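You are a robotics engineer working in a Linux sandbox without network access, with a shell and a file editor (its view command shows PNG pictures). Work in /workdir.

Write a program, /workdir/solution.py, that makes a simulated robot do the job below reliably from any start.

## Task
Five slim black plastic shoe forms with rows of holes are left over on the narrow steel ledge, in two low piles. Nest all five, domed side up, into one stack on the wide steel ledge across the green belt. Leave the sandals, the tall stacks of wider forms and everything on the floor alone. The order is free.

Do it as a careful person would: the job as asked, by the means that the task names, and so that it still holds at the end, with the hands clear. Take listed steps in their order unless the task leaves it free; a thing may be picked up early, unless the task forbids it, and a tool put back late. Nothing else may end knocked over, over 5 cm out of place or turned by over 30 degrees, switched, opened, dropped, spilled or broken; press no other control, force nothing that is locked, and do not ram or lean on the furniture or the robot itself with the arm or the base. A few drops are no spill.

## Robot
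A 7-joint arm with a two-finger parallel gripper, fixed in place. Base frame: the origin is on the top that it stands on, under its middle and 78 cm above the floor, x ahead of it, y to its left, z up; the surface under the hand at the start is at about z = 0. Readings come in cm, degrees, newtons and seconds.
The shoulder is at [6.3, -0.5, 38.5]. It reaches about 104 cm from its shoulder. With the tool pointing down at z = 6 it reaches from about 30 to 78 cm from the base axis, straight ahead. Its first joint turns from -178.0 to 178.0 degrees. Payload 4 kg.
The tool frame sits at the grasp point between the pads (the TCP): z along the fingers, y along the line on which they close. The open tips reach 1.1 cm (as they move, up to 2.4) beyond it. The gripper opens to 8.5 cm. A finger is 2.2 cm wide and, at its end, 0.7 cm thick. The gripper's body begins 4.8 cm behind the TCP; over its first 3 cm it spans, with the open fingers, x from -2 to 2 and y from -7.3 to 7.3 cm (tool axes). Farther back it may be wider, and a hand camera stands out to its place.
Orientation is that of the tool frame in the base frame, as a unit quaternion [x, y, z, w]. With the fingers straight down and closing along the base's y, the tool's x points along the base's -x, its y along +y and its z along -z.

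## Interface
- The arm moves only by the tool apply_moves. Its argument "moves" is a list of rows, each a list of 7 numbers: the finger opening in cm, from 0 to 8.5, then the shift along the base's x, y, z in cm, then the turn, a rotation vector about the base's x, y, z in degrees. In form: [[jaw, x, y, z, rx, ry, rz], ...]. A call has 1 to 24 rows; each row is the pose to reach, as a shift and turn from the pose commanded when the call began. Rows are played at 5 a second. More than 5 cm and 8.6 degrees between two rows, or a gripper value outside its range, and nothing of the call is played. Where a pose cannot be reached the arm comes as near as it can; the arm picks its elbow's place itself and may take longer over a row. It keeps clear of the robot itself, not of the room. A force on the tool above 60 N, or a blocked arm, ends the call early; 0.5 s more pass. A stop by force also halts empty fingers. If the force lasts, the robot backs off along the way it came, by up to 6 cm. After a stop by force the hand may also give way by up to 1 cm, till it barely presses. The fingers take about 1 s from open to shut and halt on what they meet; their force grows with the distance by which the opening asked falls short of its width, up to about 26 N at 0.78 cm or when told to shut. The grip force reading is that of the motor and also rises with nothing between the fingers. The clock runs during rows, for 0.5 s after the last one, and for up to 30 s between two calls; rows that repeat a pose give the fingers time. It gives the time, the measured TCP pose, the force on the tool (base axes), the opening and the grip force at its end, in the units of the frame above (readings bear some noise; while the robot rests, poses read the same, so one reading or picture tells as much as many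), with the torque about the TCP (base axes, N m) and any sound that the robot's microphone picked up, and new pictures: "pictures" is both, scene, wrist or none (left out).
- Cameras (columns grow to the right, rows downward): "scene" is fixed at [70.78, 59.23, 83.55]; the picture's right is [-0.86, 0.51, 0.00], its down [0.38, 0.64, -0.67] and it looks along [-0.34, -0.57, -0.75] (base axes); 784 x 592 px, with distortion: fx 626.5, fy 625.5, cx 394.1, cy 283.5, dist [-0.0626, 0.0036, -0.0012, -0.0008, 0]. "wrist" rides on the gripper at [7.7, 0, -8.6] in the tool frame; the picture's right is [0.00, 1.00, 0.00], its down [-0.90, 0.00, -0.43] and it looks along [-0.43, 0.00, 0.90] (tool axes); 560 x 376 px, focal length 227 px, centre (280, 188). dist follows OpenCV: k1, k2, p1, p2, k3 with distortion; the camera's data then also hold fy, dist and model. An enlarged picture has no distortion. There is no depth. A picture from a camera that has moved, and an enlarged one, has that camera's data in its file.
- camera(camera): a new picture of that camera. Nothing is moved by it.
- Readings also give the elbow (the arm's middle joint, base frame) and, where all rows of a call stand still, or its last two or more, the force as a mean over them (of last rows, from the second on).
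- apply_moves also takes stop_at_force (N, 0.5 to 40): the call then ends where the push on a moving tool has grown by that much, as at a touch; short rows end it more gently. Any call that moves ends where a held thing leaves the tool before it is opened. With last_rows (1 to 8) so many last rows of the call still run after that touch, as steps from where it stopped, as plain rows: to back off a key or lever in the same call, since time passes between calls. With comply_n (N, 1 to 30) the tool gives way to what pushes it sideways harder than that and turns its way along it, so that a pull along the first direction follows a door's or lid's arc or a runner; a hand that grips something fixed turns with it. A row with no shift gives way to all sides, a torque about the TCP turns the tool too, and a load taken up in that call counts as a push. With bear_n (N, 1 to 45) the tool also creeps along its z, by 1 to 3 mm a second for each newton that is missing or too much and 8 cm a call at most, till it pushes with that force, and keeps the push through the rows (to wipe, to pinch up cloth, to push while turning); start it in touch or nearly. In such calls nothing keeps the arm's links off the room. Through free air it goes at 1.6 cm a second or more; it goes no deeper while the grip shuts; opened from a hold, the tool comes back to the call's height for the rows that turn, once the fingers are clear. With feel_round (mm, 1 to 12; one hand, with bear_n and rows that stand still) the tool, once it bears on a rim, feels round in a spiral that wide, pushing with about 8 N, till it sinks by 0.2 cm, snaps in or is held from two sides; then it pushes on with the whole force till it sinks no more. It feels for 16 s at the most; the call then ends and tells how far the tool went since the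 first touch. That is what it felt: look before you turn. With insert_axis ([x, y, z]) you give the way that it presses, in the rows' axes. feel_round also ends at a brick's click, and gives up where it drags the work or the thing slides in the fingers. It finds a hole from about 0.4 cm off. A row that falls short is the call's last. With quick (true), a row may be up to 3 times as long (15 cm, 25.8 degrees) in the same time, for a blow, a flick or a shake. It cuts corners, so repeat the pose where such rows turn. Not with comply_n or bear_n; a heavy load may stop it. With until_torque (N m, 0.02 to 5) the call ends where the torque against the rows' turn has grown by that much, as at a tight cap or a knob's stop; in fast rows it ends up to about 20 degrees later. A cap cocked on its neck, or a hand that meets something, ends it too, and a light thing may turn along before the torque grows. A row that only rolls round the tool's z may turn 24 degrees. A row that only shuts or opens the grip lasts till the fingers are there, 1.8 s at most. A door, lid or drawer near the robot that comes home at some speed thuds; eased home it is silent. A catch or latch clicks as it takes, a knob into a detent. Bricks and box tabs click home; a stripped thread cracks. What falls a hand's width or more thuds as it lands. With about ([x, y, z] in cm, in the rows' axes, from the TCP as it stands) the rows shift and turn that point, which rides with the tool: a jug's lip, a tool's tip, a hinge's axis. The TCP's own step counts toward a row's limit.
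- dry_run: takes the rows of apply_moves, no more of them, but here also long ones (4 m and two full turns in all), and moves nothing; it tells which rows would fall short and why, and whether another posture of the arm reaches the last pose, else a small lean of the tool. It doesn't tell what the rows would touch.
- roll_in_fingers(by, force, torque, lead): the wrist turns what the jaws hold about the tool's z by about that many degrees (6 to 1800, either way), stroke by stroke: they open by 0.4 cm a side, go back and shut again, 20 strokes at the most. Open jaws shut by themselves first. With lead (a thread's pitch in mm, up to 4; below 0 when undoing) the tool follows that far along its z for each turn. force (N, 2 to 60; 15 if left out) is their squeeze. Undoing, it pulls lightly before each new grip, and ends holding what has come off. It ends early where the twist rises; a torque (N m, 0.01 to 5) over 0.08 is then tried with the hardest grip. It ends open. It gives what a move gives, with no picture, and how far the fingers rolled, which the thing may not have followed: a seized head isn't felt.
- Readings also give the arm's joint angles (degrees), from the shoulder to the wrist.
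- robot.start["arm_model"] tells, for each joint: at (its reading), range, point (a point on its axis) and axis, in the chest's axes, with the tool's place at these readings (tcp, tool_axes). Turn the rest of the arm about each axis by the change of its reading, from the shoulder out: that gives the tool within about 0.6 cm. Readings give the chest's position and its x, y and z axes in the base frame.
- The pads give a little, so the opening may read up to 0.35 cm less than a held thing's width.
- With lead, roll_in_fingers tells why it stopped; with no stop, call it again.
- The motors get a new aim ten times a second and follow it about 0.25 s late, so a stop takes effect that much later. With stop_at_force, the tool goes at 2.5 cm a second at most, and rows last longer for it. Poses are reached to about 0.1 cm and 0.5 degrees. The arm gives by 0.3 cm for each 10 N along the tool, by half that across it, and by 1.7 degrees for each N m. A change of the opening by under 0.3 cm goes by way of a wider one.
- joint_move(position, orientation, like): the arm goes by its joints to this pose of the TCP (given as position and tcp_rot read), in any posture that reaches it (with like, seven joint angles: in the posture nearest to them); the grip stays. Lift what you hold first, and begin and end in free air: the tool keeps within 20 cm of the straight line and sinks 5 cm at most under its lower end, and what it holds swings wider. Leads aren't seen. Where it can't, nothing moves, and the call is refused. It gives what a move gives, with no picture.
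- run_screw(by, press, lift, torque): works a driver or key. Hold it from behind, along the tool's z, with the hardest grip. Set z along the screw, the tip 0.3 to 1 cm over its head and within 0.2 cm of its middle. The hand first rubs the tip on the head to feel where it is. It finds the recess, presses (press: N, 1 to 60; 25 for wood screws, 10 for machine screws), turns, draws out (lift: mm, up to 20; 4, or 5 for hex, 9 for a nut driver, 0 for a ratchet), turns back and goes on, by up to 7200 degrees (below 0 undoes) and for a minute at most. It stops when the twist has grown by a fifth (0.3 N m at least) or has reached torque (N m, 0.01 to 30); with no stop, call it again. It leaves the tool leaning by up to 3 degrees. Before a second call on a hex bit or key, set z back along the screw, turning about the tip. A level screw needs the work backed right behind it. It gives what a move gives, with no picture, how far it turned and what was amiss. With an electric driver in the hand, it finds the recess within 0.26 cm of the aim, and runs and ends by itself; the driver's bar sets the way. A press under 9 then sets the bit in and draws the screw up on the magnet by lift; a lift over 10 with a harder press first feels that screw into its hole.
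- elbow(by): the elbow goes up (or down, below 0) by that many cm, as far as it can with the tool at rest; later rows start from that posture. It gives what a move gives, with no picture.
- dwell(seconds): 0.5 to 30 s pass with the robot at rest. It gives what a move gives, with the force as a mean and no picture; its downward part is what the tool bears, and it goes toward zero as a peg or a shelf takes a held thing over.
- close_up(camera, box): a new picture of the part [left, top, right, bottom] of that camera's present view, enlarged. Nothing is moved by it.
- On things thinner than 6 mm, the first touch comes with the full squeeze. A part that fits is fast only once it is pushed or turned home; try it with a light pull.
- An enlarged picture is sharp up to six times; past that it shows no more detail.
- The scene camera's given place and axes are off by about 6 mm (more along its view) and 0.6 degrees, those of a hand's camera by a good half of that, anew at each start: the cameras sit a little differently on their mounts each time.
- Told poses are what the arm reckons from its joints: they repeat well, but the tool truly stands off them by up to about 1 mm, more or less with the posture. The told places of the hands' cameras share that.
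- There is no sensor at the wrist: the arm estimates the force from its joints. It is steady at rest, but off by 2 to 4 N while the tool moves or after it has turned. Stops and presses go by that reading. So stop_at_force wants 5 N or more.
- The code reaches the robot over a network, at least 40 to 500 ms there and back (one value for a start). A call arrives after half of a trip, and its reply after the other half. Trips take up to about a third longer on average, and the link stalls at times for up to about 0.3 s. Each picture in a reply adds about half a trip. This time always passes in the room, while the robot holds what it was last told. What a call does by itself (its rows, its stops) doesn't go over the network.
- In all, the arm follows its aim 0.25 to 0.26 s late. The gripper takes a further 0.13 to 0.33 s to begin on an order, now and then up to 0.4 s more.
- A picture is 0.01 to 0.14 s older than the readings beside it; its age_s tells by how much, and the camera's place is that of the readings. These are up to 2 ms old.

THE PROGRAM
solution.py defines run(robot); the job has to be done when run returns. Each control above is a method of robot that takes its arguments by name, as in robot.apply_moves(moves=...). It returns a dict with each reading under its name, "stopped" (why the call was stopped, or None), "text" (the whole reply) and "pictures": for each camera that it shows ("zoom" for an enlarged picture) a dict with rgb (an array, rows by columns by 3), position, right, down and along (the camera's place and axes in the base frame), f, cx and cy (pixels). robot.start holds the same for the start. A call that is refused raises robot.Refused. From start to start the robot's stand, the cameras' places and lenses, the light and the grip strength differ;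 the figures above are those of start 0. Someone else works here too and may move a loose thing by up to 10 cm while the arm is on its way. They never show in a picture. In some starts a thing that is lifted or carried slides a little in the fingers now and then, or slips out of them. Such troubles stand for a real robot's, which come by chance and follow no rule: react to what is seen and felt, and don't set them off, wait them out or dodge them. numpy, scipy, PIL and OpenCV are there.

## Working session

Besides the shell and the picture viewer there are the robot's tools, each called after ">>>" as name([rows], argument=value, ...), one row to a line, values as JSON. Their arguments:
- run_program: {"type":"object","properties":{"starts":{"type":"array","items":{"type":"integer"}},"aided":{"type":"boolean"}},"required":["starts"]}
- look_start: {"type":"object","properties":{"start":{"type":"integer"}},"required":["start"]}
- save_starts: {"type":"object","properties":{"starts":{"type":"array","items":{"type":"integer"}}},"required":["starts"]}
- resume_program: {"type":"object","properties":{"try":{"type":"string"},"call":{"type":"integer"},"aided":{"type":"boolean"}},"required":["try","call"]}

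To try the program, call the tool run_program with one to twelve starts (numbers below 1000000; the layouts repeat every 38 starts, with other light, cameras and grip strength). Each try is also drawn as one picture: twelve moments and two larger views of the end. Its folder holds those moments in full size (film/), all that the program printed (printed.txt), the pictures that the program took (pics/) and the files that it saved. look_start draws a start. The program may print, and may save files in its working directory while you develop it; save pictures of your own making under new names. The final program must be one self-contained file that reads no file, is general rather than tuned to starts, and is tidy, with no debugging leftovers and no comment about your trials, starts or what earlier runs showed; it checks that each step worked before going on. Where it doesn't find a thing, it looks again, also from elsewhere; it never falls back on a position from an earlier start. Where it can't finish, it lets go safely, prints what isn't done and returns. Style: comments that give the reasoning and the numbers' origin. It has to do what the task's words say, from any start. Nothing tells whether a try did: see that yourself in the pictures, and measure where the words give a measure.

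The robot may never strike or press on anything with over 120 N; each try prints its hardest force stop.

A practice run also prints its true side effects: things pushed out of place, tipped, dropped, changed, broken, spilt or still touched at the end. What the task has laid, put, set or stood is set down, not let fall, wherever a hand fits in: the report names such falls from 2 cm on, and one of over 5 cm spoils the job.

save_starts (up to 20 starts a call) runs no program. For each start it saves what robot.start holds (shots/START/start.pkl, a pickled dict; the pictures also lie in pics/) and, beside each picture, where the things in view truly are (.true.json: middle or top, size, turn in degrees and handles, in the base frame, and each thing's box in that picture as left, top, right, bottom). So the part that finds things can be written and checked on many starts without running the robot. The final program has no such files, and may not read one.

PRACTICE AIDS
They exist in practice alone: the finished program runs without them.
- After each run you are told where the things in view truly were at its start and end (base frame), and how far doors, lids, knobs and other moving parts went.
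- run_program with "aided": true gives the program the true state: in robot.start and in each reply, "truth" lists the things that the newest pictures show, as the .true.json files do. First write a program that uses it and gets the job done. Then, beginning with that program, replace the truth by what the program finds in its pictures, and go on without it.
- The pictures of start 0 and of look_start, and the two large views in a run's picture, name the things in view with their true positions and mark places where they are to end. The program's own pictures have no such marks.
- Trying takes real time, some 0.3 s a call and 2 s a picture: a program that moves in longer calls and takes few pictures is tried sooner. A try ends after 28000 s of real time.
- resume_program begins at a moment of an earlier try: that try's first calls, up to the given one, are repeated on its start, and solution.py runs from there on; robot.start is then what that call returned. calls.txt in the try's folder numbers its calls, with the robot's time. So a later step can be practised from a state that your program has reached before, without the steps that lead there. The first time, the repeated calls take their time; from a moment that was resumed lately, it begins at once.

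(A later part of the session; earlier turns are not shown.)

```bash
cd /workdir; sed -n 900,1363p solution.py
```

```text
        return max(filter(self.bench.suits_stack, self.piles), default=None,
                   key=lambda pile: (pile.count, self.bench.wide[cell_of(pile.place)]))

    @property
    def done(self):
        return (len(self.piles) == 1 and not self.missing
                and self.bench.wide[cell_of(self.piles[0].points())].min() > 0)

    @property
    def missing(self):
        return FORMS - sum(pile.count for pile in self.piles)

    @property
    def tidy(self):
        return all(pile.stands for pile in self.piles)

    @property
    def rim_held(self):
        # A form that has slid down is held by its narrower dome; the pads give by up to 0.35 cm.
        return self.arm.holding and self.arm.width > RIM_WIDTH - 0.5

    def tries_at(self, pile):
        return sum(apart(pile.middle, place) < 4 for place in self.tries)       # a push that works goes farther

    def grippable(self, pile):
        """Whether the open hand reaches a pile's rim and fits round it."""
        pose = grip_pose(pile)
        if pose is None:
            return False
        for other in self.besides(pile):
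            # The room that the fingers of OPEN_HAND sweep on their way down, with about 0.3 cm to spare.
            x, y, z = ((other.points() - pose[0]) @ pose[1]).T
            if ((abs(x) < 2) & (z < 1.4) & (abs(y) > 4) & (abs(y) < np.interp(z, [-2.5, 1.1], [7.5, 5.5]))).any():
                return False
        return clear_of(self.bench.sandals, SANDAL_HEIGHT, *pose) and clear_of(self.bench.tall, TALL_HEIGHT, *pose)

    def pinchable(self, pile):
        """In a pinch the hand stays above sandals and other forms, but its two fingers have to be
        about level: at 15 degrees one is 1.5 cm higher, which leaves it 0.8 cm of the wall."""
        place, axes, _ = pinch_pose(pile)
        return (abs(axes[2, 1]) < np.sin(np.radians(15)) and axes[2, 2] < -np.cos(np.radians(35))
                and clear_of(self.bench.tall, TALL_HEIGHT, place, axes))

    def in_hand(self, held):
        return Pile(self.arm.place + self.arm.axes @ held.place, self.arm.axes @ held.axes)

    # ------------------------------------------------------------ looking

    def look(self, place, axes):
        self.arm.travel(place, axes, picture=True)
        return View(self.arm.reply, self.mount)

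    def look_at(self, target, distance, side=180, slant=10):
        """Look at a place with the camera that far from it and slanting by that much, toward
        the bearing that is side degrees round from the outward one."""
        target = np.r_[target[:2], 2.0]     # half a form's height
        heading = azimuth(target) + side
        axes = hand(heading, (slant - CAMERA_TILT) * unit(heading))
        sight = np.r_[np.sin(np.radians(slant)) * unit(heading), -np.cos(np.radians(slant))]
        place, axes = leaned(target, target - distance * sight - axes @ CAMERA, axes)
        place[2] = max(place[2], HIGH - 2)
        return self.look(*leaned(place, place, axes))

    def look_round(self, target):
        """Three views of a place: slanting from its right, from above, and slanting from its left."""
        return [self.look_at(target, 32, side, slant) for side, slant in ((90, 40), (180, 10), (270, 40))]

    def sweep(self, azimuths):
        """Views from 48 cm up, in turn from nearer and from farther out; together they cover the
        arm's reach. The hand leans outward, so that the camera looks about straight down."""
        return [self.look(np.r_[AXIS + radius * unit(angle), 48], hand(angle + 180, lean * unit(angle)))
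                for angle, (radius, lean) in zip(azimuths, cycle([(50, 15), (66, 25)]))]

    def survey(self):
        """Map the bench and find the two piles, from more places if the first views don't show both."""
        side = np.sign(azimuth(self.arm.place)) or 1        # begin where the hand is
        views, found = [], []
        for azimuths in SWEEPS:
            if len(found) < 2:
                views += self.sweep(side * azimuths)
                with suppress(Unfinished):      # a belt that isn't seen yet may show in the second sweep
                    self.bench = Bench(views)
                    found = find_piles(views, self.bench.ground & (self.bench.narrow > -3), [])
        # The second round is for what was unclear before the camera was calibrated.
        for pile in found * 2:
            if not (self.tidy and any(apart(pile.place, other.place) < 5 for other in self.piles)):
                self.sort_out(pile.place)
        if not self.piles:
            raise Unfinished("no slim form is seen on a narrow ledge beside a green belt")
        for view in views:
            view.set_mount(self.mount)
        self.bench.update(views, self.piles)

    def calibrate(self, views, pile):
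        """One pile seen from three sides tells how the camera sits on its mount."""
        mount = np.zeros(6)
        pile = count_by_sight(views, fit(views, count_by_sight(views, pile), UNCOUNTED, mount=mount))
        pile = fit(views, pile, STANDING, mount=mount, reach=0.6)
        # All three views have to agree, or the pile was hidden or moved between them.
        if support(pile, views=3) > NEAT:
            self.mount, self.calibrated = mount, True
        for view in views:
            view.set_mount(self.mount)

    def sort_out(self, place):
        """Find out anew what lies round a place. The views show 18 cm round it well, so piles
        within 14 cm are forgotten: they are found again even if they were shoved a little."""
        views = self.look_round(place)
        old = [pile for pile in self.piles if apart(pile.place, place) < 14]
        self.piles = [pile for pile in self.piles if pile not in old]
        region = (np.linalg.norm(CELLS[..., :2] - place[:2], axis=-1) < 18) & self.bench.ground
        # The newest picture comes first, in case something was moved meanwhile.
        guesses = find_piles(views[::-1], region, self.piles) + old
        for guess in guesses:
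            if not self.calibrated:
                self.calibrate(views, guess)
            pile = count_by_sight(views, Pile.standing(guess.middle, guess.heading))
            if support(pile) > NEAT and all(apart(pile.place, other.place) > 5 for other in self.piles):
                self.piles.append(pile)
        # Forms that are still missing may be where a guess didn't hold up, or at the nearest dark spots.
        spots = [guess.middle * [1, 1, 0] for guess in guesses
                 if all(apart(guess.place, pile.place) > 2 for pile in self.piles)]
        for spot in spots + sorted(dark_spots(views[1], region), key=lambda spot: apart(spot, place))[:4]:
            if self.missing > 0:
                self.piles += explain(views, spot, self.piles)

    def account_for_all(self):
        """Count the piles by touch. While forms are missing then, look over the bench from two sets
        of places, and at last closely at each dark thing within 30 cm of where the hand was at work."""
        last, spots = self.arm.place, []
        for pile in list(self.piles):
            if pile in self.piles and not self.count_by_touch(pile):
                self.sort_out(pile.place)
        open_ground = self.bench.ground & (distance_to(self.bench.sandals) > 1) & (distance_to(self.bench.busy) > 2)
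        for azimuths in SWEEPS:
            if self.missing > 0:
                views = self.sweep(azimuths)
                spots += [spot for view in views for spot in dark_spots(view, open_ground) if apart(spot, last) < 30]
                for pile in find_piles(views, self.bench.ground, self.piles):
                    self.sort_out(pile.place)
        tried = []
        for spot in sorted(spots, key=lambda spot: apart(spot, last)):
            if self.missing > 0 and all(apart(spot, other) > 10 for other in tried):
                tried.append(spot)
                self.sort_out(spot)

    def close_look(self, pile, freedom):
        """Look at a pile from just over it, till it is where the hand expects it.
        Returns it as seen, or None if it isn't there."""
        others = self.besides(pile)
        for _ in range(4):
            place, axes = dome_pose(pile)
            view = self.look(place - 5 * axes[:, 2], axes)
            seen = fit([view], pile, STANDING, others)
            if support(seen) < SURE:
                seen = find_standing(view, pile.place, 12, pile.count, freedom)     # things get moved by 10 cm
                if support(seen) < SURE or any(apart(seen.place, other.place) < 5 for other in others):
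                    return None
            # From right above, a wrong count doesn't shift the fit; 0.7 cm off is still near enough for that.
            if self.swap(pile, seen).offset_from(pile) < 0.7:
                return seen
            pile = seen
        return None

    # ------------------------------------------------------------ handling

    def touch(self, pile):
        """Rest the finger tips astride a pile's dome. Returns the pile with the rise that their
        height tells, or None if they meet nothing."""
        arm = self.arm
        place, axes = dome_pose(pile)
        arm.fingers(ASTRIDE)
        # From over the highest pile there can be, down to 0.4 cm over the bench.
        arm.move([(place + (FORMS * PITCH - pile.rise) * UP, axes)])
        if not arm.feel(place - ((place + finger_tips(ASTRIDE) @ axes.T)[:, 2].min() - 0.4) * UP):
            return None
        x, y, z = ((arm.place + finger_tips(ASTRIDE) @ arm.axes.T - pile.place) @ pile.axes).T
        return Pile(pile.place, pile.axes, (z - dome_height(x, y)).min())

    def lift_off(self):
        """Draw the hand back by a form's height, and only then open it wide."""
        arm = self.arm
        arm.move([(arm.place - 5 * arm.axes[:, 2], arm.axes)])
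        arm.fingers(OPEN)

    def count_by_touch(self, pile):
        """A pile's height tells its count more surely than any picture. Returns it counted and
        seen once more, or None."""
        pile = self.close_look(pile, UNCOUNTED)
        # Far out, a hand that leans by over 25 degrees would shove the pile toward the bench's rim.
        if pile is None or self.arm.axes[2, 2] > -np.cos(np.radians(25)):
            return pile
        felt = self.touch(pile)
        self.lift_off()
        if felt is None or felt.count > FORMS:
            return None
        self.counted = self.close_look(self.swap(pile, pile.with_count(felt.count)), STANDING)
        return self.counted

    def push(self, pile):
        """Push a pile toward free room with shut fingers, which takes the least room and reach."""
        arm, points = self.arm, pile.points()
        way = self.bench.way_out(pile.middle, self.besides(pile))
        # The tips go in low, their half width behind the first wall in their way. In a form that lies
        # on its back, that may be the far one.
        height = max(pile.middle[2] - 1, 0.7)
        along, aside = np.array([way, np.cross(UP, way)]) @ (points - pile.middle).T
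        wall = along[(abs(aside) < 1.6) & (points[:, 2] > height)].min(initial=SECTIONS[0][0])
        tips = [np.r_[pile.middle[:2], height] + run * way for run in (wall - 1.3, wall + PUSH)]
        for side in (180, 135, 225, 90, 270):       # shut fingers push with any side
            axes = hand(azimuth(pile.middle) + side)
            first, last = (leaned(tip, tip + finger_tips(0)[0, 2] * UP, axes) for tip in tips)
            if all(clear_of(self.bench.tall, TALL_HEIGHT, *pose) for pose in (first, last)):
                break
        else:
            raise Unfinished("a form lies too near a tall stack")
        arm.travel(first[0] + STAND_OFF * UP, first[1])
        arm.fingers(0)
        if arm.feel(first[0], step=0.5):
            arm.rise(0.3)       # the arm gives by 0.3 cm for each 10 N
        # A form slides with far less than 15 N; more means that it is stuck.
        arm.move([(last[0] + arm.place - first[0], last[1])], step=0.7, stop_at_force=15)
        arm.rise(4)
        self.lift_off()
        self.sort_out(pile.middle + PUSH / 2 * way)

    def taken_from(self, pile, form):
        """Note that a pile's top form is in the fingers, which centre it. Returns its pose in the tool frame."""
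        self.swap(pile, pile.with_count(pile.count - 1) if pile.count > 1 else None)
        return Pile((form.place - self.arm.place) @ self.arm.axes * [1, 0, 1], self.arm.axes.T @ form.axes)

    def pinch(self, pile):
        """Pinch a pile's top form. It may turn in the fingers, so this returns the pose of an
        upright form that hangs as low, or None."""
        arm = self.arm
        place, axes, width = pinch_pose(pile)
        arm.travel(place - STAND_OFF * axes[:, 2], axes)
        arm.fingers(min(width + 1.3, OPEN))     # as much play as the gap to a touching form leaves
        if arm.feel(place, step=0.5):
            if np.linalg.norm(arm.place - place) > PINCH - 0.8:     # the dome's top 0.8 cm are too flat to hold
                return None
            arm.rise(TIP_GROWTH)
        arm.fingers(max(width - SQUEEZE, 0))
        if not arm.holding:
            return None
        lowest = pile.points()[len(SHELL):, 2].min()
        return self.taken_from(pile, Pile.standing(pile.middle, pile.heading).shifted(lowest * UP))

    def pick(self, pile):
        """Grip a pile's top form by its rim. Returns its pose in the tool frame, or None."""
        arm = self.arm
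        place, axes = grip_pose(pile)
        arm.travel(place - STAND_OFF * axes[:, 2], axes)
        # Beside a form that lies askew the tips may come to rest on the one below, and grip it higher up.
        slack = 0.5 if pile.stands else 1.6
        if arm.feel(place, step=0.5):
            if np.linalg.norm(arm.place - place) > slack:
                return None
            arm.rise(TIP_GROWTH)
        elif pile.count == 1 and pile.stands:
            arm.feel(place - 1.4 * UP, step=0.15)       # feel for the ground: the belt lies lower than the ledges
            arm.rise(TIP_GROWTH)
        arm.fingers(RIM_WIDTH - SQUEEZE)
        if not -slack < arm.width - RIM_WIDTH < 0.4:
            return None
        return self.taken_from(pile, pile.shifted(pile.rise * pile.axes[:, 2]))

    def carry(self, held, goal):
        """Carry the held form to over a goal. On the way its toe points at the arm, so that it
        can be gripped again wherever it may come to lie."""
        arm, start = self.arm, self.in_hand(held)
        way = self.bench.route(start.place, goal.place, self.piles)
        # How far the toe points away from the arm at first and at last; the last joint tells which way round.
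        first = arm.reply["joint angles"][6]
        first += wrap(start.heading - azimuth(start.place) - 180 - first)
        last = wrap(goal.heading - azimuth(goal.place) - 180)
        run = np.linspace(0, 1, len(way))
        turning = min(25 / len(way), 0.5)       # each of the two turns takes 25 cm of the way
        sides = first * (1 - run / turning).clip(0) + last * (1 - (1 - run) / turning).clip(0)
        # Straight up first, then along the way with the form's lowest point at the way's height.
        poses = [(arm.place + UP * max(way[0, 2] - start.points()[:, 2].min(), 0), arm.axes)]
        for k in [*range(2, len(way) - 1, 2), len(way) - 1]:
            form = Pile.standing(way[k], azimuth(way[k]) + 180 + sides[k]).shifted(way[k, 2] * UP)
            place, axes = leaned(form.place, *pose_with(held, form))
            lowest = (place + held.points() @ axes.T)[:, 2].min()
            poses.append((place + UP * (way[k, 2] - lowest), axes))
        return arm.move(poses, step=3)

    def turn_over(self, goal):
        """Turn a form that the hand has just set down on its back. Grip it anew from behind, swing it
        over its toe, and lay it down on its rim: with the toe on the bench it pivots between the pads."""
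        arm, ahead = self.arm, goal.axes[:, 1]

        def leaning(angle, grip):
            # The rim lies near the tips, so that the form's rear passes the gripper's body.
            axes = hand(goal.heading, angle * ahead[:2])
            return grip - 0.5 * axes[:, 2], axes

        grip = np.r_[arm.place[:2], BACK_HEIGHT]
        arm.fingers(OPEN)
        if not arm.move([leaning(LEANS[0], grip)], stop_at_force=2 * TOUCH):
            return
        arm.fingers(RIM_WIDTH - SQUEEZE)
        grip = grip * [1, 1, 0] + (TOE + 1.5) * UP      # the toe swings through under the grip
        if not (self.rim_held and arm.move([leaning(lean, grip) for lean in LEANS])):
            return
        arm.raise_elbow()
        if self.lower():
            # The grip circles round the toe, down to 2 cm, which the hand's body still allows.
            grip = arm.place + 0.5 * arm.axes[:, 2]
            toe = grip * [1, 1, 0] - np.sqrt(max(TOE ** 2 - grip[2] ** 2, 0)) * ahead
            arc = [toe + np.sqrt(TOE ** 2 - z ** 2) * ahead + z * UP for z in np.linspace(min(grip[2], TOE), 2, 10)]
            arm.move([leaning(LEANS[1], point) for point in arc], stop_at_force=20)

    def lined_up(self, held, stack):
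        """Whether the last picture shows the held form and the stack's toe where they should be:
        the sloping walls make up for errors of under 1 cm. Of the stack, only a short arc is in sight."""
        view, expected = View(self.arm.reply, self.mount), self.in_hand(held)
        form = fit([view], expected, HELD, [stack], reach=1.0)
        seen = fit([view], stack, HELD * (STANDING > 0), [expected], reach=1.0)
        fine = (support(form) > 0.7 and form.offset_from(expected) < 0.9
                and support(seen, least=14) > 0.7 and apart(seen.place, stack.place) < 0.8)
        # If two fresh grips don't help, it is the picture that is poor; the result is checked anyway.
        self.doubts = 0 if fine else self.doubts + 1
        return fine or self.doubts > 2

    def nest(self, held, stack):
        """Bring the held form over the stack from its toe, open rear first: that way it passes
        2 cm over its seat and needn't be lifted over the dome. Tells whether it bears on the stack."""
        arm = self.arm

        def over(ahead, height=2):
            return pose_with(held, stack.shifted(stack.axes @ [0, ahead, stack.rise + PITCH + height]))

        # 10 cm ahead the two rims don't overlap yet, and the camera sees both.
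        if self.rim_held and arm.move([over(AHEAD), over(10)], step=2, picture=True):
            if self.rim_held and self.lined_up(held, stack):
                # Just past the middle, the inside of its toe guides it down and closes up the play.
                if arm.move([over(-0.3)], step=2):
                    arm.feel(over(-0.3, 0)[0])
                return arm.holding
            arm.move([over(AHEAD)], step=2)
        return False

    def lower(self):
        """Lower the held form till it bears on something. Tells whether it is still held."""
        self.arm.feel(self.arm.place * [1, 1, 0])
        return self.arm.holding

    def let_go(self):
        """Set down whatever is still held, and clear the hand without sweeping anything aside."""
        arm = self.arm
        if arm.holding:
            self.lower()
        arm.fingers(min(arm.width + 1.5, OPEN))     # no wider than it takes to come free
        self.lift_off()

    def set_aside(self, pile):
        """Take a form that can't be gripped by its rim to a bare place, and there turn it over if need be."""
        held = self.pinch(pile)
        if held:
            on_back = pile.on_back and self.rim_held
            choose = self.bench.turning_place if on_back else self.bench.bare_place
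            goal = choose(self.arm.place, self.piles)
            if self.carry(held, goal) and self.lower() and on_back:
                self.turn_over(goal)
        self.let_go()
        self.sort_out(self.arm.place)

    def deliver(self, held, goal, stack):
        """Set the held form down on the stack or, without one, at the goal, and see what came of it."""
        arm = self.arm
        if self.carry(held, goal) and (self.nest(held, stack) if stack else self.lower()):
            arm.fingers(OPEN)
            self.lift_off()
            grown = self.swap(stack, stack.with_count(stack.count + 1) if stack else goal)
            seen = self.count_by_touch(grown)
            if seen and support(seen) > NEAT and seen.count == grown.count and self.calibrated:
                self.tries = []
                return
        else:
            self.let_go()
        self.sort_out(arm.place)

    def move_one(self, pile, goal, stack):
        """Take a pile's top form to the goal or, failing that, bring it to where the next try can."""
        # Things may have been moved: see the place where the way crosses the belt, and the pile's.
        way = self.bench.route(pile.place, goal.place, self.besides(pile))
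        crossing = way[np.argmax(self.bench.belt[cell_of(way)])]
        views = [self.look_at(place, 45, slant=0) for place in (crossing, pile.place)]
        self.arm.raise_elbow()
        before, tries = pile, self.tries_at(pile)
        self.tries.append(pile.middle)
        if pile.stands and tries < 2:
            pile = self.count_by_touch(pile)
            if pile is None:
                return self.sort_out(before.place)
        self.bench.update(views, self.piles + [before], slant=0.6)      # single views, so only their steep part
        # Where the rim can't be gripped, pinching and pushing take turns.
        if tries >= 2 or not self.grippable(pile):
            return self.set_aside(pile) if tries % 2 == 0 and self.pinchable(pile) else self.push(pile)
        held = self.pick(pile)
        if held is None:
            self.let_go()
            return self.sort_out(pile.place)
        self.tries.pop()
        # While something lies in front of the stack, the form waits nearby.
        if self.bench.room(self.piles)[cell_of(goal.place)] < LOAD_RADIUS:
            goal, stack = self.bench.bare_place(self.arm.place, self.piles + [goal]), None
        self.deliver(held, goal, stack)

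    def next_move(self, loose):
        """Which loose pile to take from, where to carry the form, and the stack that it goes on from there."""
        stack = self.stack
        if stack:
            goal = Pile(stack.place + AHEAD * stack.axes[:, 1], stack.axes)
        else:
            piles = [pile for pile in self.piles if pile.count > 1]     # a single form may be just where it belongs
            goal = self.bench.bare_place(loose[0].place, piles, for_stack=True)
        total = self.bench.ways_from(goal.place, self.piles)[0]
        # What lies askew may cover a pile, so it comes first. What is hemmed in, or has resisted four
        # tries, waits till its neighbours are gone. Of the rest the nearest goes first, which clears the way.
        return min(loose, key=lambda pile: (self.tries_at(pile) // 4, pile.stands, not self.grippable(pile),
                                            total[cell_of(pile.place)])), goal, stack

    def work(self):
        """Move forms till all are nested, or till no try is left."""
        self.survey()
        unfound = 0
        for _ in range(12 * FORMS):     # a form takes one round, and a mishap two or three more
            unsure = self.missing not in (0, unfound) or (self.done and self.piles[0] is not self.counted)
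            # A form that lies askew hides what is under it, so it is cleared away before any count.
            if unsure and self.tidy:
                self.account_for_all()
                unfound = self.missing
            loose = [pile for pile in self.besides(self.stack) if self.tries_at(pile) < PATIENCE]
            if self.done or not loose:
                return
            pile, goal, stack = self.next_move(loose)
            try:
                self.move_one(pile, goal, stack)
            except Unfinished as reason:
                print("A step was broken off:", reason)
                self.tries.append(pile.middle)
                self.let_go()

    def report(self):
        if self.done:
            return f"Done: all {FORMS} forms are nested on the wide ledge."
        stack = self.stack if self.piles else None
        places = [pile.middle[:2].round().tolist() for pile in self.besides(stack)]
        return (f"Not done: {stack.count if stack else 0} of {FORMS} forms are nested on the wide ledge, "
                f"{max(self.missing, 0)} can't be found, and others are left at: {places or 'none'}.")


def run(robot):
    job = Job(robot)
    try:
        job.work()
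    except Exception as reason:     # whatever went wrong, the hand has to let go and get clear
        print("Stopped:", reason)
    with suppress(Unfinished):
        job.let_go()
    print(job.report())
```

```bash
cd /workdir; cat dev/build.sh; ls dev; cat dev/x5.py; cp solution.py dev/final_v8.py; cp -r dev/parts dev/parts_v8; dev/build.sh dev x5.py; wc -l solution.py
```

```text
#!/bin/bash
cd /workdir/dev/parts
cat p1.py p2.py p3.py p4.py p5.py > /workdir/solution.py
[ "$1" = final ] || cat $2 devtail.py >> /workdir/solution.py
python3 -c "import ast;ast.parse(open('/workdir/solution.py').read())"; wc -l /workdir/solution.py
M.npy
build.sh
calibtest.py
devlib.py
drops.py
e1.py
e2.py
e3.py
e4.py
e5.py
e6.py
explib.py
fitshape.py
fitshape2.py
fitshape3.py
fitshape4.py
jl.py
lg.py
lh.py
lib2.py
mkodd.py
mkstate.py
odd
parts
parts_v1
parts_v2
parts_v3
parts_v4
parts_v5
parts_v6
parts_v7
pv.py
replay.py
res.py
shape.npy
shape3.npy
t1.py
t10.py
t11.py
t12.py
t2.py
t3.py
t4.py
t5.py
t6.py
t7.py
t8.py
t9.py
1431 /workdir/solution.py
1431 solution.pycat: dev/x5.py: No such file or directory
```

```bash
cd /workdir; cat dev/parts/x5.py; cat dev/parts/devtail.py; tail -20 solution.py | head -5
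```

```text
# dev: drop carried forms on purpose, on or right beside a pile or the stack
import zlib
_move = Arm.move; _carry = Job.carry; _lined = Job.lined_up; _S = dict(on=False, n=0, m=0, rng=None)
def _drop(arm):
    rng = _S['rng']
    _move(arm, [(arm.place + rng.uniform(0.5, 1.5) * UP, rotation(rng.normal(0, 1, 3) * [6, 6, 18]) @ arm.axes)])
    arm.fingers(OPEN); _LOG.append('DROPPED'); return False
def _carry2(self, held, goal):
    if _S['rng'] is None: _S['rng'] = np.random.default_rng(zlib.crc32(self.arm.robot.start['pictures']['wrist']['rgb'].tobytes()))
    _S['on'] = _S['n'] < 3 and any(apart(p.place, self.arm.place) < 3 and self.bench.narrow[cell_of(p.place)] > -5 for p in self.piles)
    return _carry(self, held, goal)
def _move2(self, poses, *a, **k):
    if _S['on']:
        _S['on'] = False; _S['n'] += 1; rng = _S['rng']
        _move(self, poses[:1], *a, **k)
        _move(self, [(self.place + np.r_[rng.uniform(1.5, 5.5) * unit(bearing(poses[min(3, len(poses) - 1)][0] - self.place) + rng.normal(0, 50)), 0], self.axes)])
        return _drop(self)
    return _move(self, poses, *a, **k)
def _lined2(self, held, stack):
    if _S['m'] < 1 and _S['rng'].random() < 0.35:
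        _S['m'] += 1; rng = _S['rng']; arm = self.arm
        arm.rise(2.5); _move(arm, [(arm.place + stack.axes @ [rng.normal(0, 2), -rng.uniform(2, 9), 0], arm.axes)])
        return _drop(arm)
    return _lined(self, held, stack)
Job.carry = _carry2; Arm.move = _move2; Job.lined_up = _lined2


# ---- development only
import pickle, traceback, time
_LOG = []; _REC = []
def _slim(r): return [t for t in r.get('truth') or [] if t['name'].startswith('slim')]
def _d(p):
    if isinstance(p, Pile): return 'P(%.1f,%.1f,%.1f h%.0f t%.0f n%.2f s%.2f)' % (*p.place, p.heading, np.degrees(np.arccos(np.clip(p.axes[2,2],-1,1))), p.rise/PITCH+1, support(p) if p.tally is not None else 0)
    if isinstance(p, (list, tuple)): return '[' + ' '.join(_d(q) for q in p) + ']'
    if isinstance(p, np.ndarray): return str(p.round(1).tolist()) if p.size < 7 else 'arr'
    if isinstance(p, View): return 'view'
    return str(p)
class _Proxy:
    def __init__(s, robot): s.r = robot; s.start = robot.start; s.Refused = robot.Refused; s.n = 0
    def __getattr__(s, name):
        def call(**k):
            r = getattr(s.r, name)(**k); s.n += 1
            q = dict(r); q['pictures'] = {c: dict(p, rgb=cv2.imencode('.png', p['rgb'])[1]) for c, p in (r.get('pictures') or {}).items()}
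            _REC.append((name, k, q))
            if 'position' in r:
                _LOG.append('      #%d %s%s t%.1f p%s w%.2f f%s J7 %.0f el%s %s%s %s' % (s.n, name[:5], len(k.get('moves', [])), r['clock'], r['position'], r['gripper_width'], r['contact_force'], r['joint angles'][6], np.round(r['elbow']).tolist(), 'PIC ' if r.get('pictures') else '', (r['stopped'] or '')[:70],
                    ' '.join('(%.1f,%.1f,%.1f y%.0f t%.0f)' % (*t['centre'], t['yaw'], t['tilt']) for t in _slim(r)) if r.get('pictures') else ''))
            return r
        return call
def _trace(name):
    f = getattr(Job, name)
    def g(self, *a, **k):
        _LOG.append('> %s %s' % (name, _d(a)))
        out = f(self, *a, **k)
        _LOG.append('< %s %s | %s' % (name, _d(out), _d(self.piles)) + (' mount ' + str(self.mount.round(2)) if name == 'calibrate' else ''))
        _COUNT[name] = _COUNT.get(name, 0) + 1
        return out
    setattr(Job, name, g)
_COUNT = {}
for _n in [n for n, f in vars(Job).items() if callable(f) and n not in ('__init__', 'look', 'look_at', 'look_round', 'sweep', 'swap', 'work', 'besides', 'in_hand', 'grippable', 'pinchable', 'tries_at', 'taken_from', 'report', 'next_move', 'lower', 'lift_off')]: _trace(_n)
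_run = run
def run(robot):
    p = _Proxy(robot)
    try: _run(p)
    except Exception: _LOG.append(traceback.format_exc()); print(traceback.format_exc()[-500:])
    print('calls', p.n, {k: v for k, v in _COUNT.items() if k in ('pick', 'sort_out', 'pinch', 'push', 'turn_over', 'account_for_all')}, 'lost', sum('left the tool' in (r.get('stopped') or '') for _, _, r in _REC))
    open('log.txt', 'w').write('\n'.join(_LOG) + '\n'); pickle.dump(_REC, open('rec.pkl', 'wb')); pickle.dump(robot.start, open('start.pkl', 'wb'))
            return r
        return call
def _trace(name):
    f = getattr(Job, name)
    def g(self, *a, **k):
```

>>> run_program(starts=[57,58,59,60,61], aided=true)

```text
start 57: the program ran to its end; ended at 1060 s after 328 calls; force stops 0; side effects: form e top tipped; form e top on the floor; picture: runs/025_start57/film.png
truly, at the start (base frame, cm): slim shoe form middle [42.6, 40.6, 3.6], turned -147.0 degrees; slim shoe form middle [42.6, 40.6, 2.9], turned -147.0 degrees; slim shoe form middle [42.6, 40.5, 2.3], turned -147.0 degrees; slim shoe form middle [56.6, 57.4, 3.0], turned -88.0 degrees; slim shoe form middle [56.6, 57.4, 2.3], turned -88.0 degrees; sandal strap middle [52.1, 16.5, 5.7], turned to -0.0 degrees (shut 0.0, open 125.0); sandal middle [51.3, 18.4, 3.5], turned -152.0 degrees; sandal strap middle [61.9, 24.8, 5.7], turned to -0.0 degrees (shut 0.0, open 125.0)
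truly, at the end (base frame, cm): slim shoe form middle [65.9, -9.8, 2.3], turned 81.0 degrees; slim shoe form middle [65.8, -9.8, 2.9], turned 81.0 degrees; slim shoe form middle [65.8, -9.8, 3.5], turned 81.0 degrees; slim shoe form middle [65.8, -9.8, 4.1], turned 82.0 degrees; sandal strap middle [52.1, 16.5, 5.7], turned to -0.0 degrees (shut 0.0, open 125.0); sandal middle [51.3, 18.4, 3.5], turned -152.0 degrees; sandal strap middle [32.3, -5.2, 5.7], turned to -0.0 degrees (shut 0.0, open 125.0); sandal strap middle [61.9, 24.8, 5.7], turned to -0.0 degrees (shut 0.0, open 125.0); sandal middle [30.6, -4.2, 3.5], turned -131.0 degrees; sandal middle [60.4, 26.0, 3.5], turned -137.0 degrees; direction switch middle [37.8, -41.8, 8.5], turned to 0.0 degrees (shut 0.0, open 90.0); sandal strap middle [23.2, -13.7, 5.7], turned to -0.0 degrees (shut 0.0, open 125.0)
truly, parts that move: sandal strap turns from 0 (shut) to 125 (open) degrees: -0 at the start, -0 to -0 on the way, -0 at the end; sandal strap turns from 0 (shut) to 125 (open) degrees: -0 at the start, -0 to -0 on the way, -0 at the end; sandal strap turns from 0 (shut) to 125 (open) degrees: -0 at the start, -0 to -0 on the way, -0 at the end; emergency stop slides from 0 (shut) to 8 (open) mm: 0 at the start, 0 to 0 on the way, 0 at the end; direction switch turns from 0 (shut) to 90 (open) degrees: 0 at the start, 0 to 0 on the way, 0 at the end; speed dial turns from 0 (shut) to 100 (open) degrees: 50 at the start, 50 to 50 on the way, 50 at the end; stop button slides from 0 (shut) to 5 (open) mm: -0 at the start, -0 to -0 on the way, -0 at the end; main switch turns from 0 (shut) to 90 (open) degrees: 90 at the start, 90 to 90 on the way, 90 at the end
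Not done: 4 of 5 forms are nested on the wide ledge, 1 can't be found, and others are left at: none.
calls 328 {'sort_out': 16, 'pick': 8, 'account_for_all': 1, 'pinch': 3, 'turn_over': 2} lost 2

start 58: the program ran to its end; ended at 1669 s after 516 calls; force stops 0; side effects: form e top tipped; picture: runs/025_start58/film.png
truly, at the start (base frame, cm): slim shoe form middle [77.6, 1.8, 3.6], turned 33.0 degrees; wide steel ledge top [8.8, 12.4, 0.0], turned 45.0 degrees; slim shoe form middle [77.6, 1.9, 2.9], turned 33.0 degrees; slim shoe form middle [77.6, 1.9, 2.3], turned 33.0 degrees; slim shoe form middle [63.6, -14.9, 3.0], turned 92.0 degrees; slim shoe form middle [63.6, -14.9, 2.3], turned 92.0 degrees; sandal strap middle [58.3, 17.7, 5.7], turned to -0.0 degrees (shut 0.0, open 125.0); sandal strap middle [68.2, 25.9, 5.7], turned to -0.0 degrees (shut 0.0, open 125.0); sandal middle [59.8, 16.4, 3.5], turned 43.0 degrees; sandal middle [68.9, 24.1, 3.5], turned 28.0 degrees; sandal strap middle [45.5, 2.1, 5.7], turned to -0.0 degrees (shut 0.0, open 125.0)
truly, at the end (base frame, cm): slim shoe form middle [72.6, 11.9, 1.0], turned 139.0 degrees; wide steel ledge top [8.8, 12.4, 0.0], turned 45.0 degrees; slim shoe form middle [43.8, 47.1, 3.5], turned 143.0 degrees; slim shoe form middle [43.8, 47.0, 4.0], turned 143.0 degrees; sandal strap middle [65.7, 26.3, 5.7], turned to -0.0 degrees (shut 0.0, open 125.0); sandal middle [65.8, 24.4, 3.5], turned 11.0 degrees; sandal strap middle [55.6, 17.9, 5.7], turned to -0.0 degrees (shut 0.0, open 125.0); sandal middle [57.2, 16.7, 3.5], turned 44.0 degrees; sandal strap middle [87.9, 47.7, 5.7], turned to -0.0 degrees (shut 0.0, open 125.0); sandal strap middle [45.5, 2.1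, 5.7], turned to -0.0 degrees (shut 0.0, open 125.0); sandal middle [89.6, 46.6, 3.5], turned 49.0 degrees; sandal middle [47.1, 0.9, 3.5], turned 43.0 degrees
truly, parts that move: sandal strap turns from 0 (shut) to 125 (open) degrees: -0 at the start, -0 to -0 on the way, -0 at the end; sandal strap turns from 0 (shut) to 125 (open) degrees: -0 at the start, -0 to -0 on the way, -0 at the end; sandal strap turns from 0 (shut) to 125 (open) degrees: -0 at the start, -0 to -0 on the way, -0 at the end; sandal strap turns from 0 (shut) to 125 (open) degrees: -0 at the start, -0 to -0 on the way, -0 at the end; sandal strap turns from 0 (shut) to 125 (open) degrees: -0 at the start, -0 to -0 on the way, -0 at the end; sandal strap turns from 0 (shut) to 125 (open) degrees: -0 at the start, -0 to -0 on the way, -0 at the end; sandal strap turns from 0 (shut) to 125 (open) degrees: -0 at the start, -0 to -0 on the way, -0 at the end; sandal strap turns from 0 (shut) to 125 (open) degrees: -0 at the start, -0 to -0 on the way, -0 at the end
Not done: 4 of 5 forms are nested on the wide ledge, 0 can't be found, and others are left at: [[72.0, 12.0]].
calls 516 {'sort_out': 31, 'pick': 10, 'pinch': 9, 'push': 11, 'account_for_all': 1} lost 2

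start 59: the program ran to its end; ended at 752 s after 294 calls; force stops 0; side effects: none; picture: runs/025_start59/film.png
truly, at the start (base frame, cm): slim shoe form middle [74.1, -1.7, 3.6], turned 33.0 degrees; slim shoe form middle [74.1, -1.7, 2.9], turned 33.0 degrees; slim shoe form middle [74.0, -1.7, 2.3], turned 33.0 degrees; slim shoe form middle [60.1, -18.5, 3.0], turned 92.0 degrees; slim shoe form middle [60.0, -18.5, 2.3], turned 92.0 degrees; sandal strap middle [54.7, 14.1, 5.7], turned to -0.0 degrees (shut 0.0, open 125.0); sandal strap middle [42.0, -1.4, 5.7], turned to -0.0 degrees (shut 0.0, open 125.0); sandal middle [56.3, 12.9, 3.5], turned 43.0 degrees; sandal middle [43.5, -2.6, 3.5], turned 43.0 degrees; sandal strap middle [64.6, 22.4, 5.7], turned to -0.0 degrees (shut 0.0, open 125.0); sandal strap middle [35.3, -9.6, 5.7], turned to -0.0 degrees (shut 0.0, open 125.0); sandal middle [65.3, 20.5, 3.5], turned 28.0 degrees; sandal middle [36.0, -11.5, 3.5], turned 26.0 degrees; wide shoe form middle [47.1, -28.8, 14.0], turned 46.0 degrees; wide shoe form middle [47.1, -28.8, 13.4], turned 46.0 degrees; wide shoe form middle [47.2, -28.9, 12.8], turned 46.0 degrees
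truly, at the end (base frame, cm): slim shoe form middle [45.8, 46.1, 2.3], turned 144.0 degrees; slim shoe form middle [45.7, 45.9, 2.9], turned 144.0 degrees; slim shoe form middle [45.7, 45.9, 3.5], turned 144.0 degrees; slim shoe form middle [45.7, 45.9, 4.1], turned 144.0 degrees; slim shoe form middle [45.7, 45.9, 4.7], turned 144.0 degrees; sandal strap middle [64.6, 22.4, 5.7], turned to -0.0 degrees (shut 0.0, open 125.0); sandal strap middle [54.7, 14.1, 5.7], turned to -0.0 degrees (shut 0.0, open 125.0); sandal middle [65.3, 20.5, 3.5], turned 28.0 degrees; sandal middle [56.3, 12.9, 3.5], turned 43.0 degrees; sandal strap middle [84.4, 44.1, 5.7], turned to -0.0 degrees (shut 0.0, open 125.0); sandal middle [86.1, 43.1, 3.5], turned 49.0 degrees
truly, parts that move: sandal strap turns from 0 (shut) to 125 (open) degrees: -0 at the start, -0 to -0 on the way, -0 at the end; sandal strap turns from 0 (shut) to 125 (open) degrees: -0 at the start, -0 to -0 on the way, -0 at the end; sandal strap turns from 0 (shut) to 125 (open) degrees: -0 at the start, -0 to -0 on the way, -0 at the end; sandal strap turns from 0 (shut) to 125 (open) degrees: -0 at the start, -0 to -0 on the way, -0 at the end; sandal strap turns from 0 (shut) to 125 (open) degrees: -0 at the start, -0 to -0 on the way, -0 at the end; sandal strap turns from 0 (shut) to 125 (open) degrees: -0 at the start, -0 to -0 on the way, -0 at the end; sandal strap turns from 0 (shut) to 125 (open) degrees: -0 at the start, -0 to -0 on the way, -0 at the end; emergency stop slides from 0 (shut) to 8 (open) mm: 0 at the start, 0 to 0 on the way, 0 at the end
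Done: all 5 forms are nested on the wide ledge.
calls 294 {'sort_out': 11, 'pick': 9, 'pinch': 2, 'turn_over': 2} lost 0

start 60: the program ran to its end; ended at 853 s after 338 calls; force stops 0; side effects: none; picture: runs/025_start60/film.png
truly, at the start (base frame, cm): slim shoe form middle [42.6, 40.6, 3.6], turned -147.0 degrees; wide steel ledge top [111.4, 30.1, 0.0], turned -135.0 degrees; slim shoe form middle [42.6, 40.6, 2.9], turned -147.0 degrees; slim shoe form middle [42.6, 40.5, 2.3], turned -147.0 degrees; slim shoe form middle [56.6, 57.4, 3.0], turned -88.0 degrees; slim shoe form middle [56.6, 57.4, 2.3], turned -88.0 degrees; sandal strap middle [52.1, 16.5, 5.7], turned to -0.0 degrees (shut 0.0, open 125.0); sandal middle [51.3, 18.4, 3.5], turned -152.0 degrees; sandal strap middle [61.9, 24.8, 5.7], turned to -0.0 degrees (shut 0.0, open 125.0); sandal strap middle [32.3, -5.2, 5.7], turned to -0.0 degrees (shut 0.0, open 125.0); sandal middle [60.4, 26.0, 3.5], turned -137.0 degrees; sandal middle [30.6, -4.2, 3.5], turned -131.0 degrees; sandal strap middle [23.2, -13.7, 5.7], turned to -0.0 degrees (shut 0.0, open 125.0)
truly, at the end (base frame, cm): slim shoe form middle [66.7, -9.2, 2.3], turned 88.0 degrees; wide steel ledge top [111.4, 30.1, 0.0], turned -135.0 degrees; slim shoe form middle [66.6, -9.2, 2.9], turned 88.0 degrees; slim shoe form middle [66.6, -9.2, 3.5], turned 88.0 degrees; slim shoe form middle [66.6, -9.2, 4.1], turned 88.0 degrees; slim shoe form middle [66.6, -9.2, 4.7], turned 88.0 degrees; sandal strap middle [52.1, 16.5, 5.7], turned to -0.0 degrees (shut 0.0, open 125.0); sandal middle [51.3, 18.4, 3.5], turned -152.0 degrees; sandal strap middle [61.9, 24.8, 5.7], turned to -0.0 degrees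 (shut 0.0, open 125.0); sandal strap middle [32.3, -5.2, 5.7], turned to -0.0 degrees (shut 0.0, open 125.0); sandal middle [60.4, 26.0, 3.5], turned -137.0 degrees; sandal middle [30.6, -4.2, 3.5], turned -131.0 degrees; emergency stop middle [44.8, -44.9, 10.0], slid to 0.0 (shut 0.0, open 0.8); direction switch middle [37.8, -41.8, 8.5], turned to 0.0 degrees (shut 0.0, open 90.0)
truly, parts that move: sandal strap turns from 0 (shut) to 125 (open) degrees: -0 at the start, -0 to -0 on the way, -0 at the end; sandal strap turns from 0 (shut) to 125 (open) degrees: -0 at the start, -0 to -0 on the way, -0 at the end; sandal strap turns from 0 (shut) to 125 (open) degrees: -0 at the start, -0 to -0 on the way, -0 at the end; sandal strap turns from 0 (shut) to 125 (open) degrees: -0 at the start, -0 to -0 on the way, -0 at the end; sandal strap turns from 0 (shut) to 125 (open) degrees: -0 at the start, -0 to -0 on the way, -0 at the end; emergency stop slides from 0 (shut) to 8 (open) mm: 0 at the start, 0 to 0 on the way, 0 at the end; direction switch turns from 0 (shut) to 90 (open) degrees: 0 at the start, 0 to 0 on the way, 0 at the end; speed dial turns from 0 (shut) to 100 (open) degrees: 50 at the start, 50 to 50 on the way, 50 at the end
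Done: all 5 forms are nested on the wide ledge.
calls 338 {'sort_out': 10, 'pick': 9, 'pinch': 4, 'turn_over': 2} lost 0

start 61: the program ran to its end; ended at 1873 s after 553 calls; force stops 0; side effects: form e top on the floor; form e top was dropped, not set down; picture: runs/025_start61/film.png
truly, at the start (base frame, cm): slim shoe form middle [77.6, 1.8, 3.6], turned 33.0 degrees; wide steel ledge top [8.8, 12.4, 0.0], turned 45.0 degrees; slim shoe form middle [77.6, 1.9, 2.9], turned 33.0 degrees; slim shoe form middle [77.6, 1.9, 2.3], turned 33.0 degrees; slim shoe form middle [63.6, -14.9, 3.0], turned 92.0 degrees; slim shoe form middle [63.6, -14.9, 2.3], turned 92.0 degrees; wide shoe form middle [50.6, -25.2, 14.0], turned 46.0 degrees; wide shoe form middle [50.7, -25.3, 13.4], turned 46.0 degrees; wide shoe form middle [50.7, -25.4, 12.8], turned 46.0 degrees; wide shoe form middle [50.8, -25.4, 12.2], turned 46.0 degrees; wide shoe form middle [50.8, -25.4, 11.6], turned 46.0 degrees; wide shoe form middle [50.9, -25.5, 11.0], turned 46.0 degrees; wide shoe form middle [51.0, -25.6, 10.5], turned 46.0 degrees; wide shoe form middle [51.1, -25.7, 9.9], turned 46.0 degrees; wide shoe form middle [51.1, -25.7, 9.3], turned 46.0 degrees; wide shoe form middle [51.2, -25.8, 8.7], turned 46.0 degrees
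truly, at the end (base frame, cm): wide steel ledge top [8.8, 12.4, 0.0], turned 45.0 degrees; slim shoe form middle [47.2, 49.2, 2.3], turned 138.0 degrees; slim shoe form middle [46.9, 48.9, 2.9], turned 138.0 degrees; slim shoe form middle [46.9, 49.0, 4.1], turned 138.0 degrees; slim shoe form middle [46.9, 48.9, 3.5], turned 138.0 degrees; sandal strap middle [68.2, 25.9, 5.7], turned to -0.0 degrees (shut 0.0, open 125.0); sandal strap middle [58.3, 17.7, 5.7], turned to -0.0 degrees (shut 0.0, open 125.0); sandal middle [68.9, 24.1, 3.5], turned 28.0 degrees; sandal middle [59.8, 16.5, 3.5], turned 43.0 degrees
truly, parts that move: sandal strap turns from 0 (shut) to 125 (open) degrees: -0 at the start, -0 to -0 on the way, -0 at the end; sandal strap turns from 0 (shut) to 125 (open) degrees: -0 at the start, -0 to -0 on the way, -0 at the end; sandal strap turns from 0 (shut) to 125 (open) degrees: -0 at the start, -0 to -0 on the way, -0 at the end; sandal strap turns from 0 (shut) to 125 (open) degrees: -0 at the start, -0 to -0 on the way, -0 at the end; sandal strap turns from 0 (shut) to 125 (open) degrees: -0 at the start, -0 to -0 on the way, -0 at the end; sandal strap turns from 0 (shut) to 125 (open) degrees: -0 at the start, -0 to -0 on the way, -0 at the end; sandal strap turns from 0 (shut) to 125 (open) degrees: -0 at the start, -0 to -0 on the way, -0 at the end; direction switch turns from 0 (shut) to 90 (open) degrees: 0 at the start, 0 to 0 on the way, 0 at the end
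Not done: 4 of 5 forms are nested on the wide ledge, 1 can't be found, and others are left at: none.
calls 553 {'sort_out': 33, 'pick': 16, 'pinch': 1, 'account_for_all': 3} lost 4
```

```bash
cd /workdir; cat dev/lh.py; python3 dev/lh.py runs/025_start57 | cut -c1-260 | head -170
```

```text
"""terse log: actions, and the truth after each sort_out"""
import sys,re
run=sys.argv[1]; a=int(sys.argv[2]) if len(sys.argv)>2 else 0; b=int(sys.argv[3]) if len(sys.argv)>3 else 9999
n=0; T=[]; lastT=None; lastP=None; inso=False
sh=lambda s:re.sub(r' s[\d.]+','',s).replace('.00','').replace(',0.0 h',' h').replace(' t0 ',' ').replace('P(','(')
for l in open(f'/workdir/runs/{run}/log.txt'):
    l=l.rstrip(); m=re.match(r'\s+#(\d+)',l)
    if m: n=int(m.group(1))
    if not a<=n<=b: continue
    if m:
        t=re.findall(r'\([^()]* t-?\d+\)',l)
        if inso and len(t)>=len(T): T=t
        if 'left the' in l or 'blocked' in l or 'its limit' in l or 'short' in l: print('  !',re.sub(r' el\[[^\]]*\]| f\[[^\]]*\]','',l.strip())[:110])
    elif l.startswith('> sort_out'): inso=True; T=[]
    elif l.startswith('< sort_out'):
        inso=False; P=sh(l.split('|')[1]); 
        if (P,T)!=(lastP,lastT): print(n,'SO',P,'' if T==lastT else '\n       true '+' '.join(T).replace(' t0)',')'))
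        lastP,lastT=P,T
    elif re.match(r'> (pinch|pick|push|bring_out|turn_over|account)',l): print(n,sh(l)[2:120])
    elif re.match(r'< (pinch|pick|nest|lined_up) (None|False)',l): print(n,l.split('|')[0])
    elif l[:1] not in '<>': print(n,l[:150])Traceback (most recent call last):
  File "/workdir/dev/lh.py", line 6, in <module>
    for l in open(f'/workdir/runs/{run}/log.txt'):
             ~~~~^^^^^^^^^^^^^^^^^^^^^^^^^^^^^^^^
FileNotFoundError: [Errno 2] No such file or directory: '/workdir/runs/runs/025_start57/log.txt'
```

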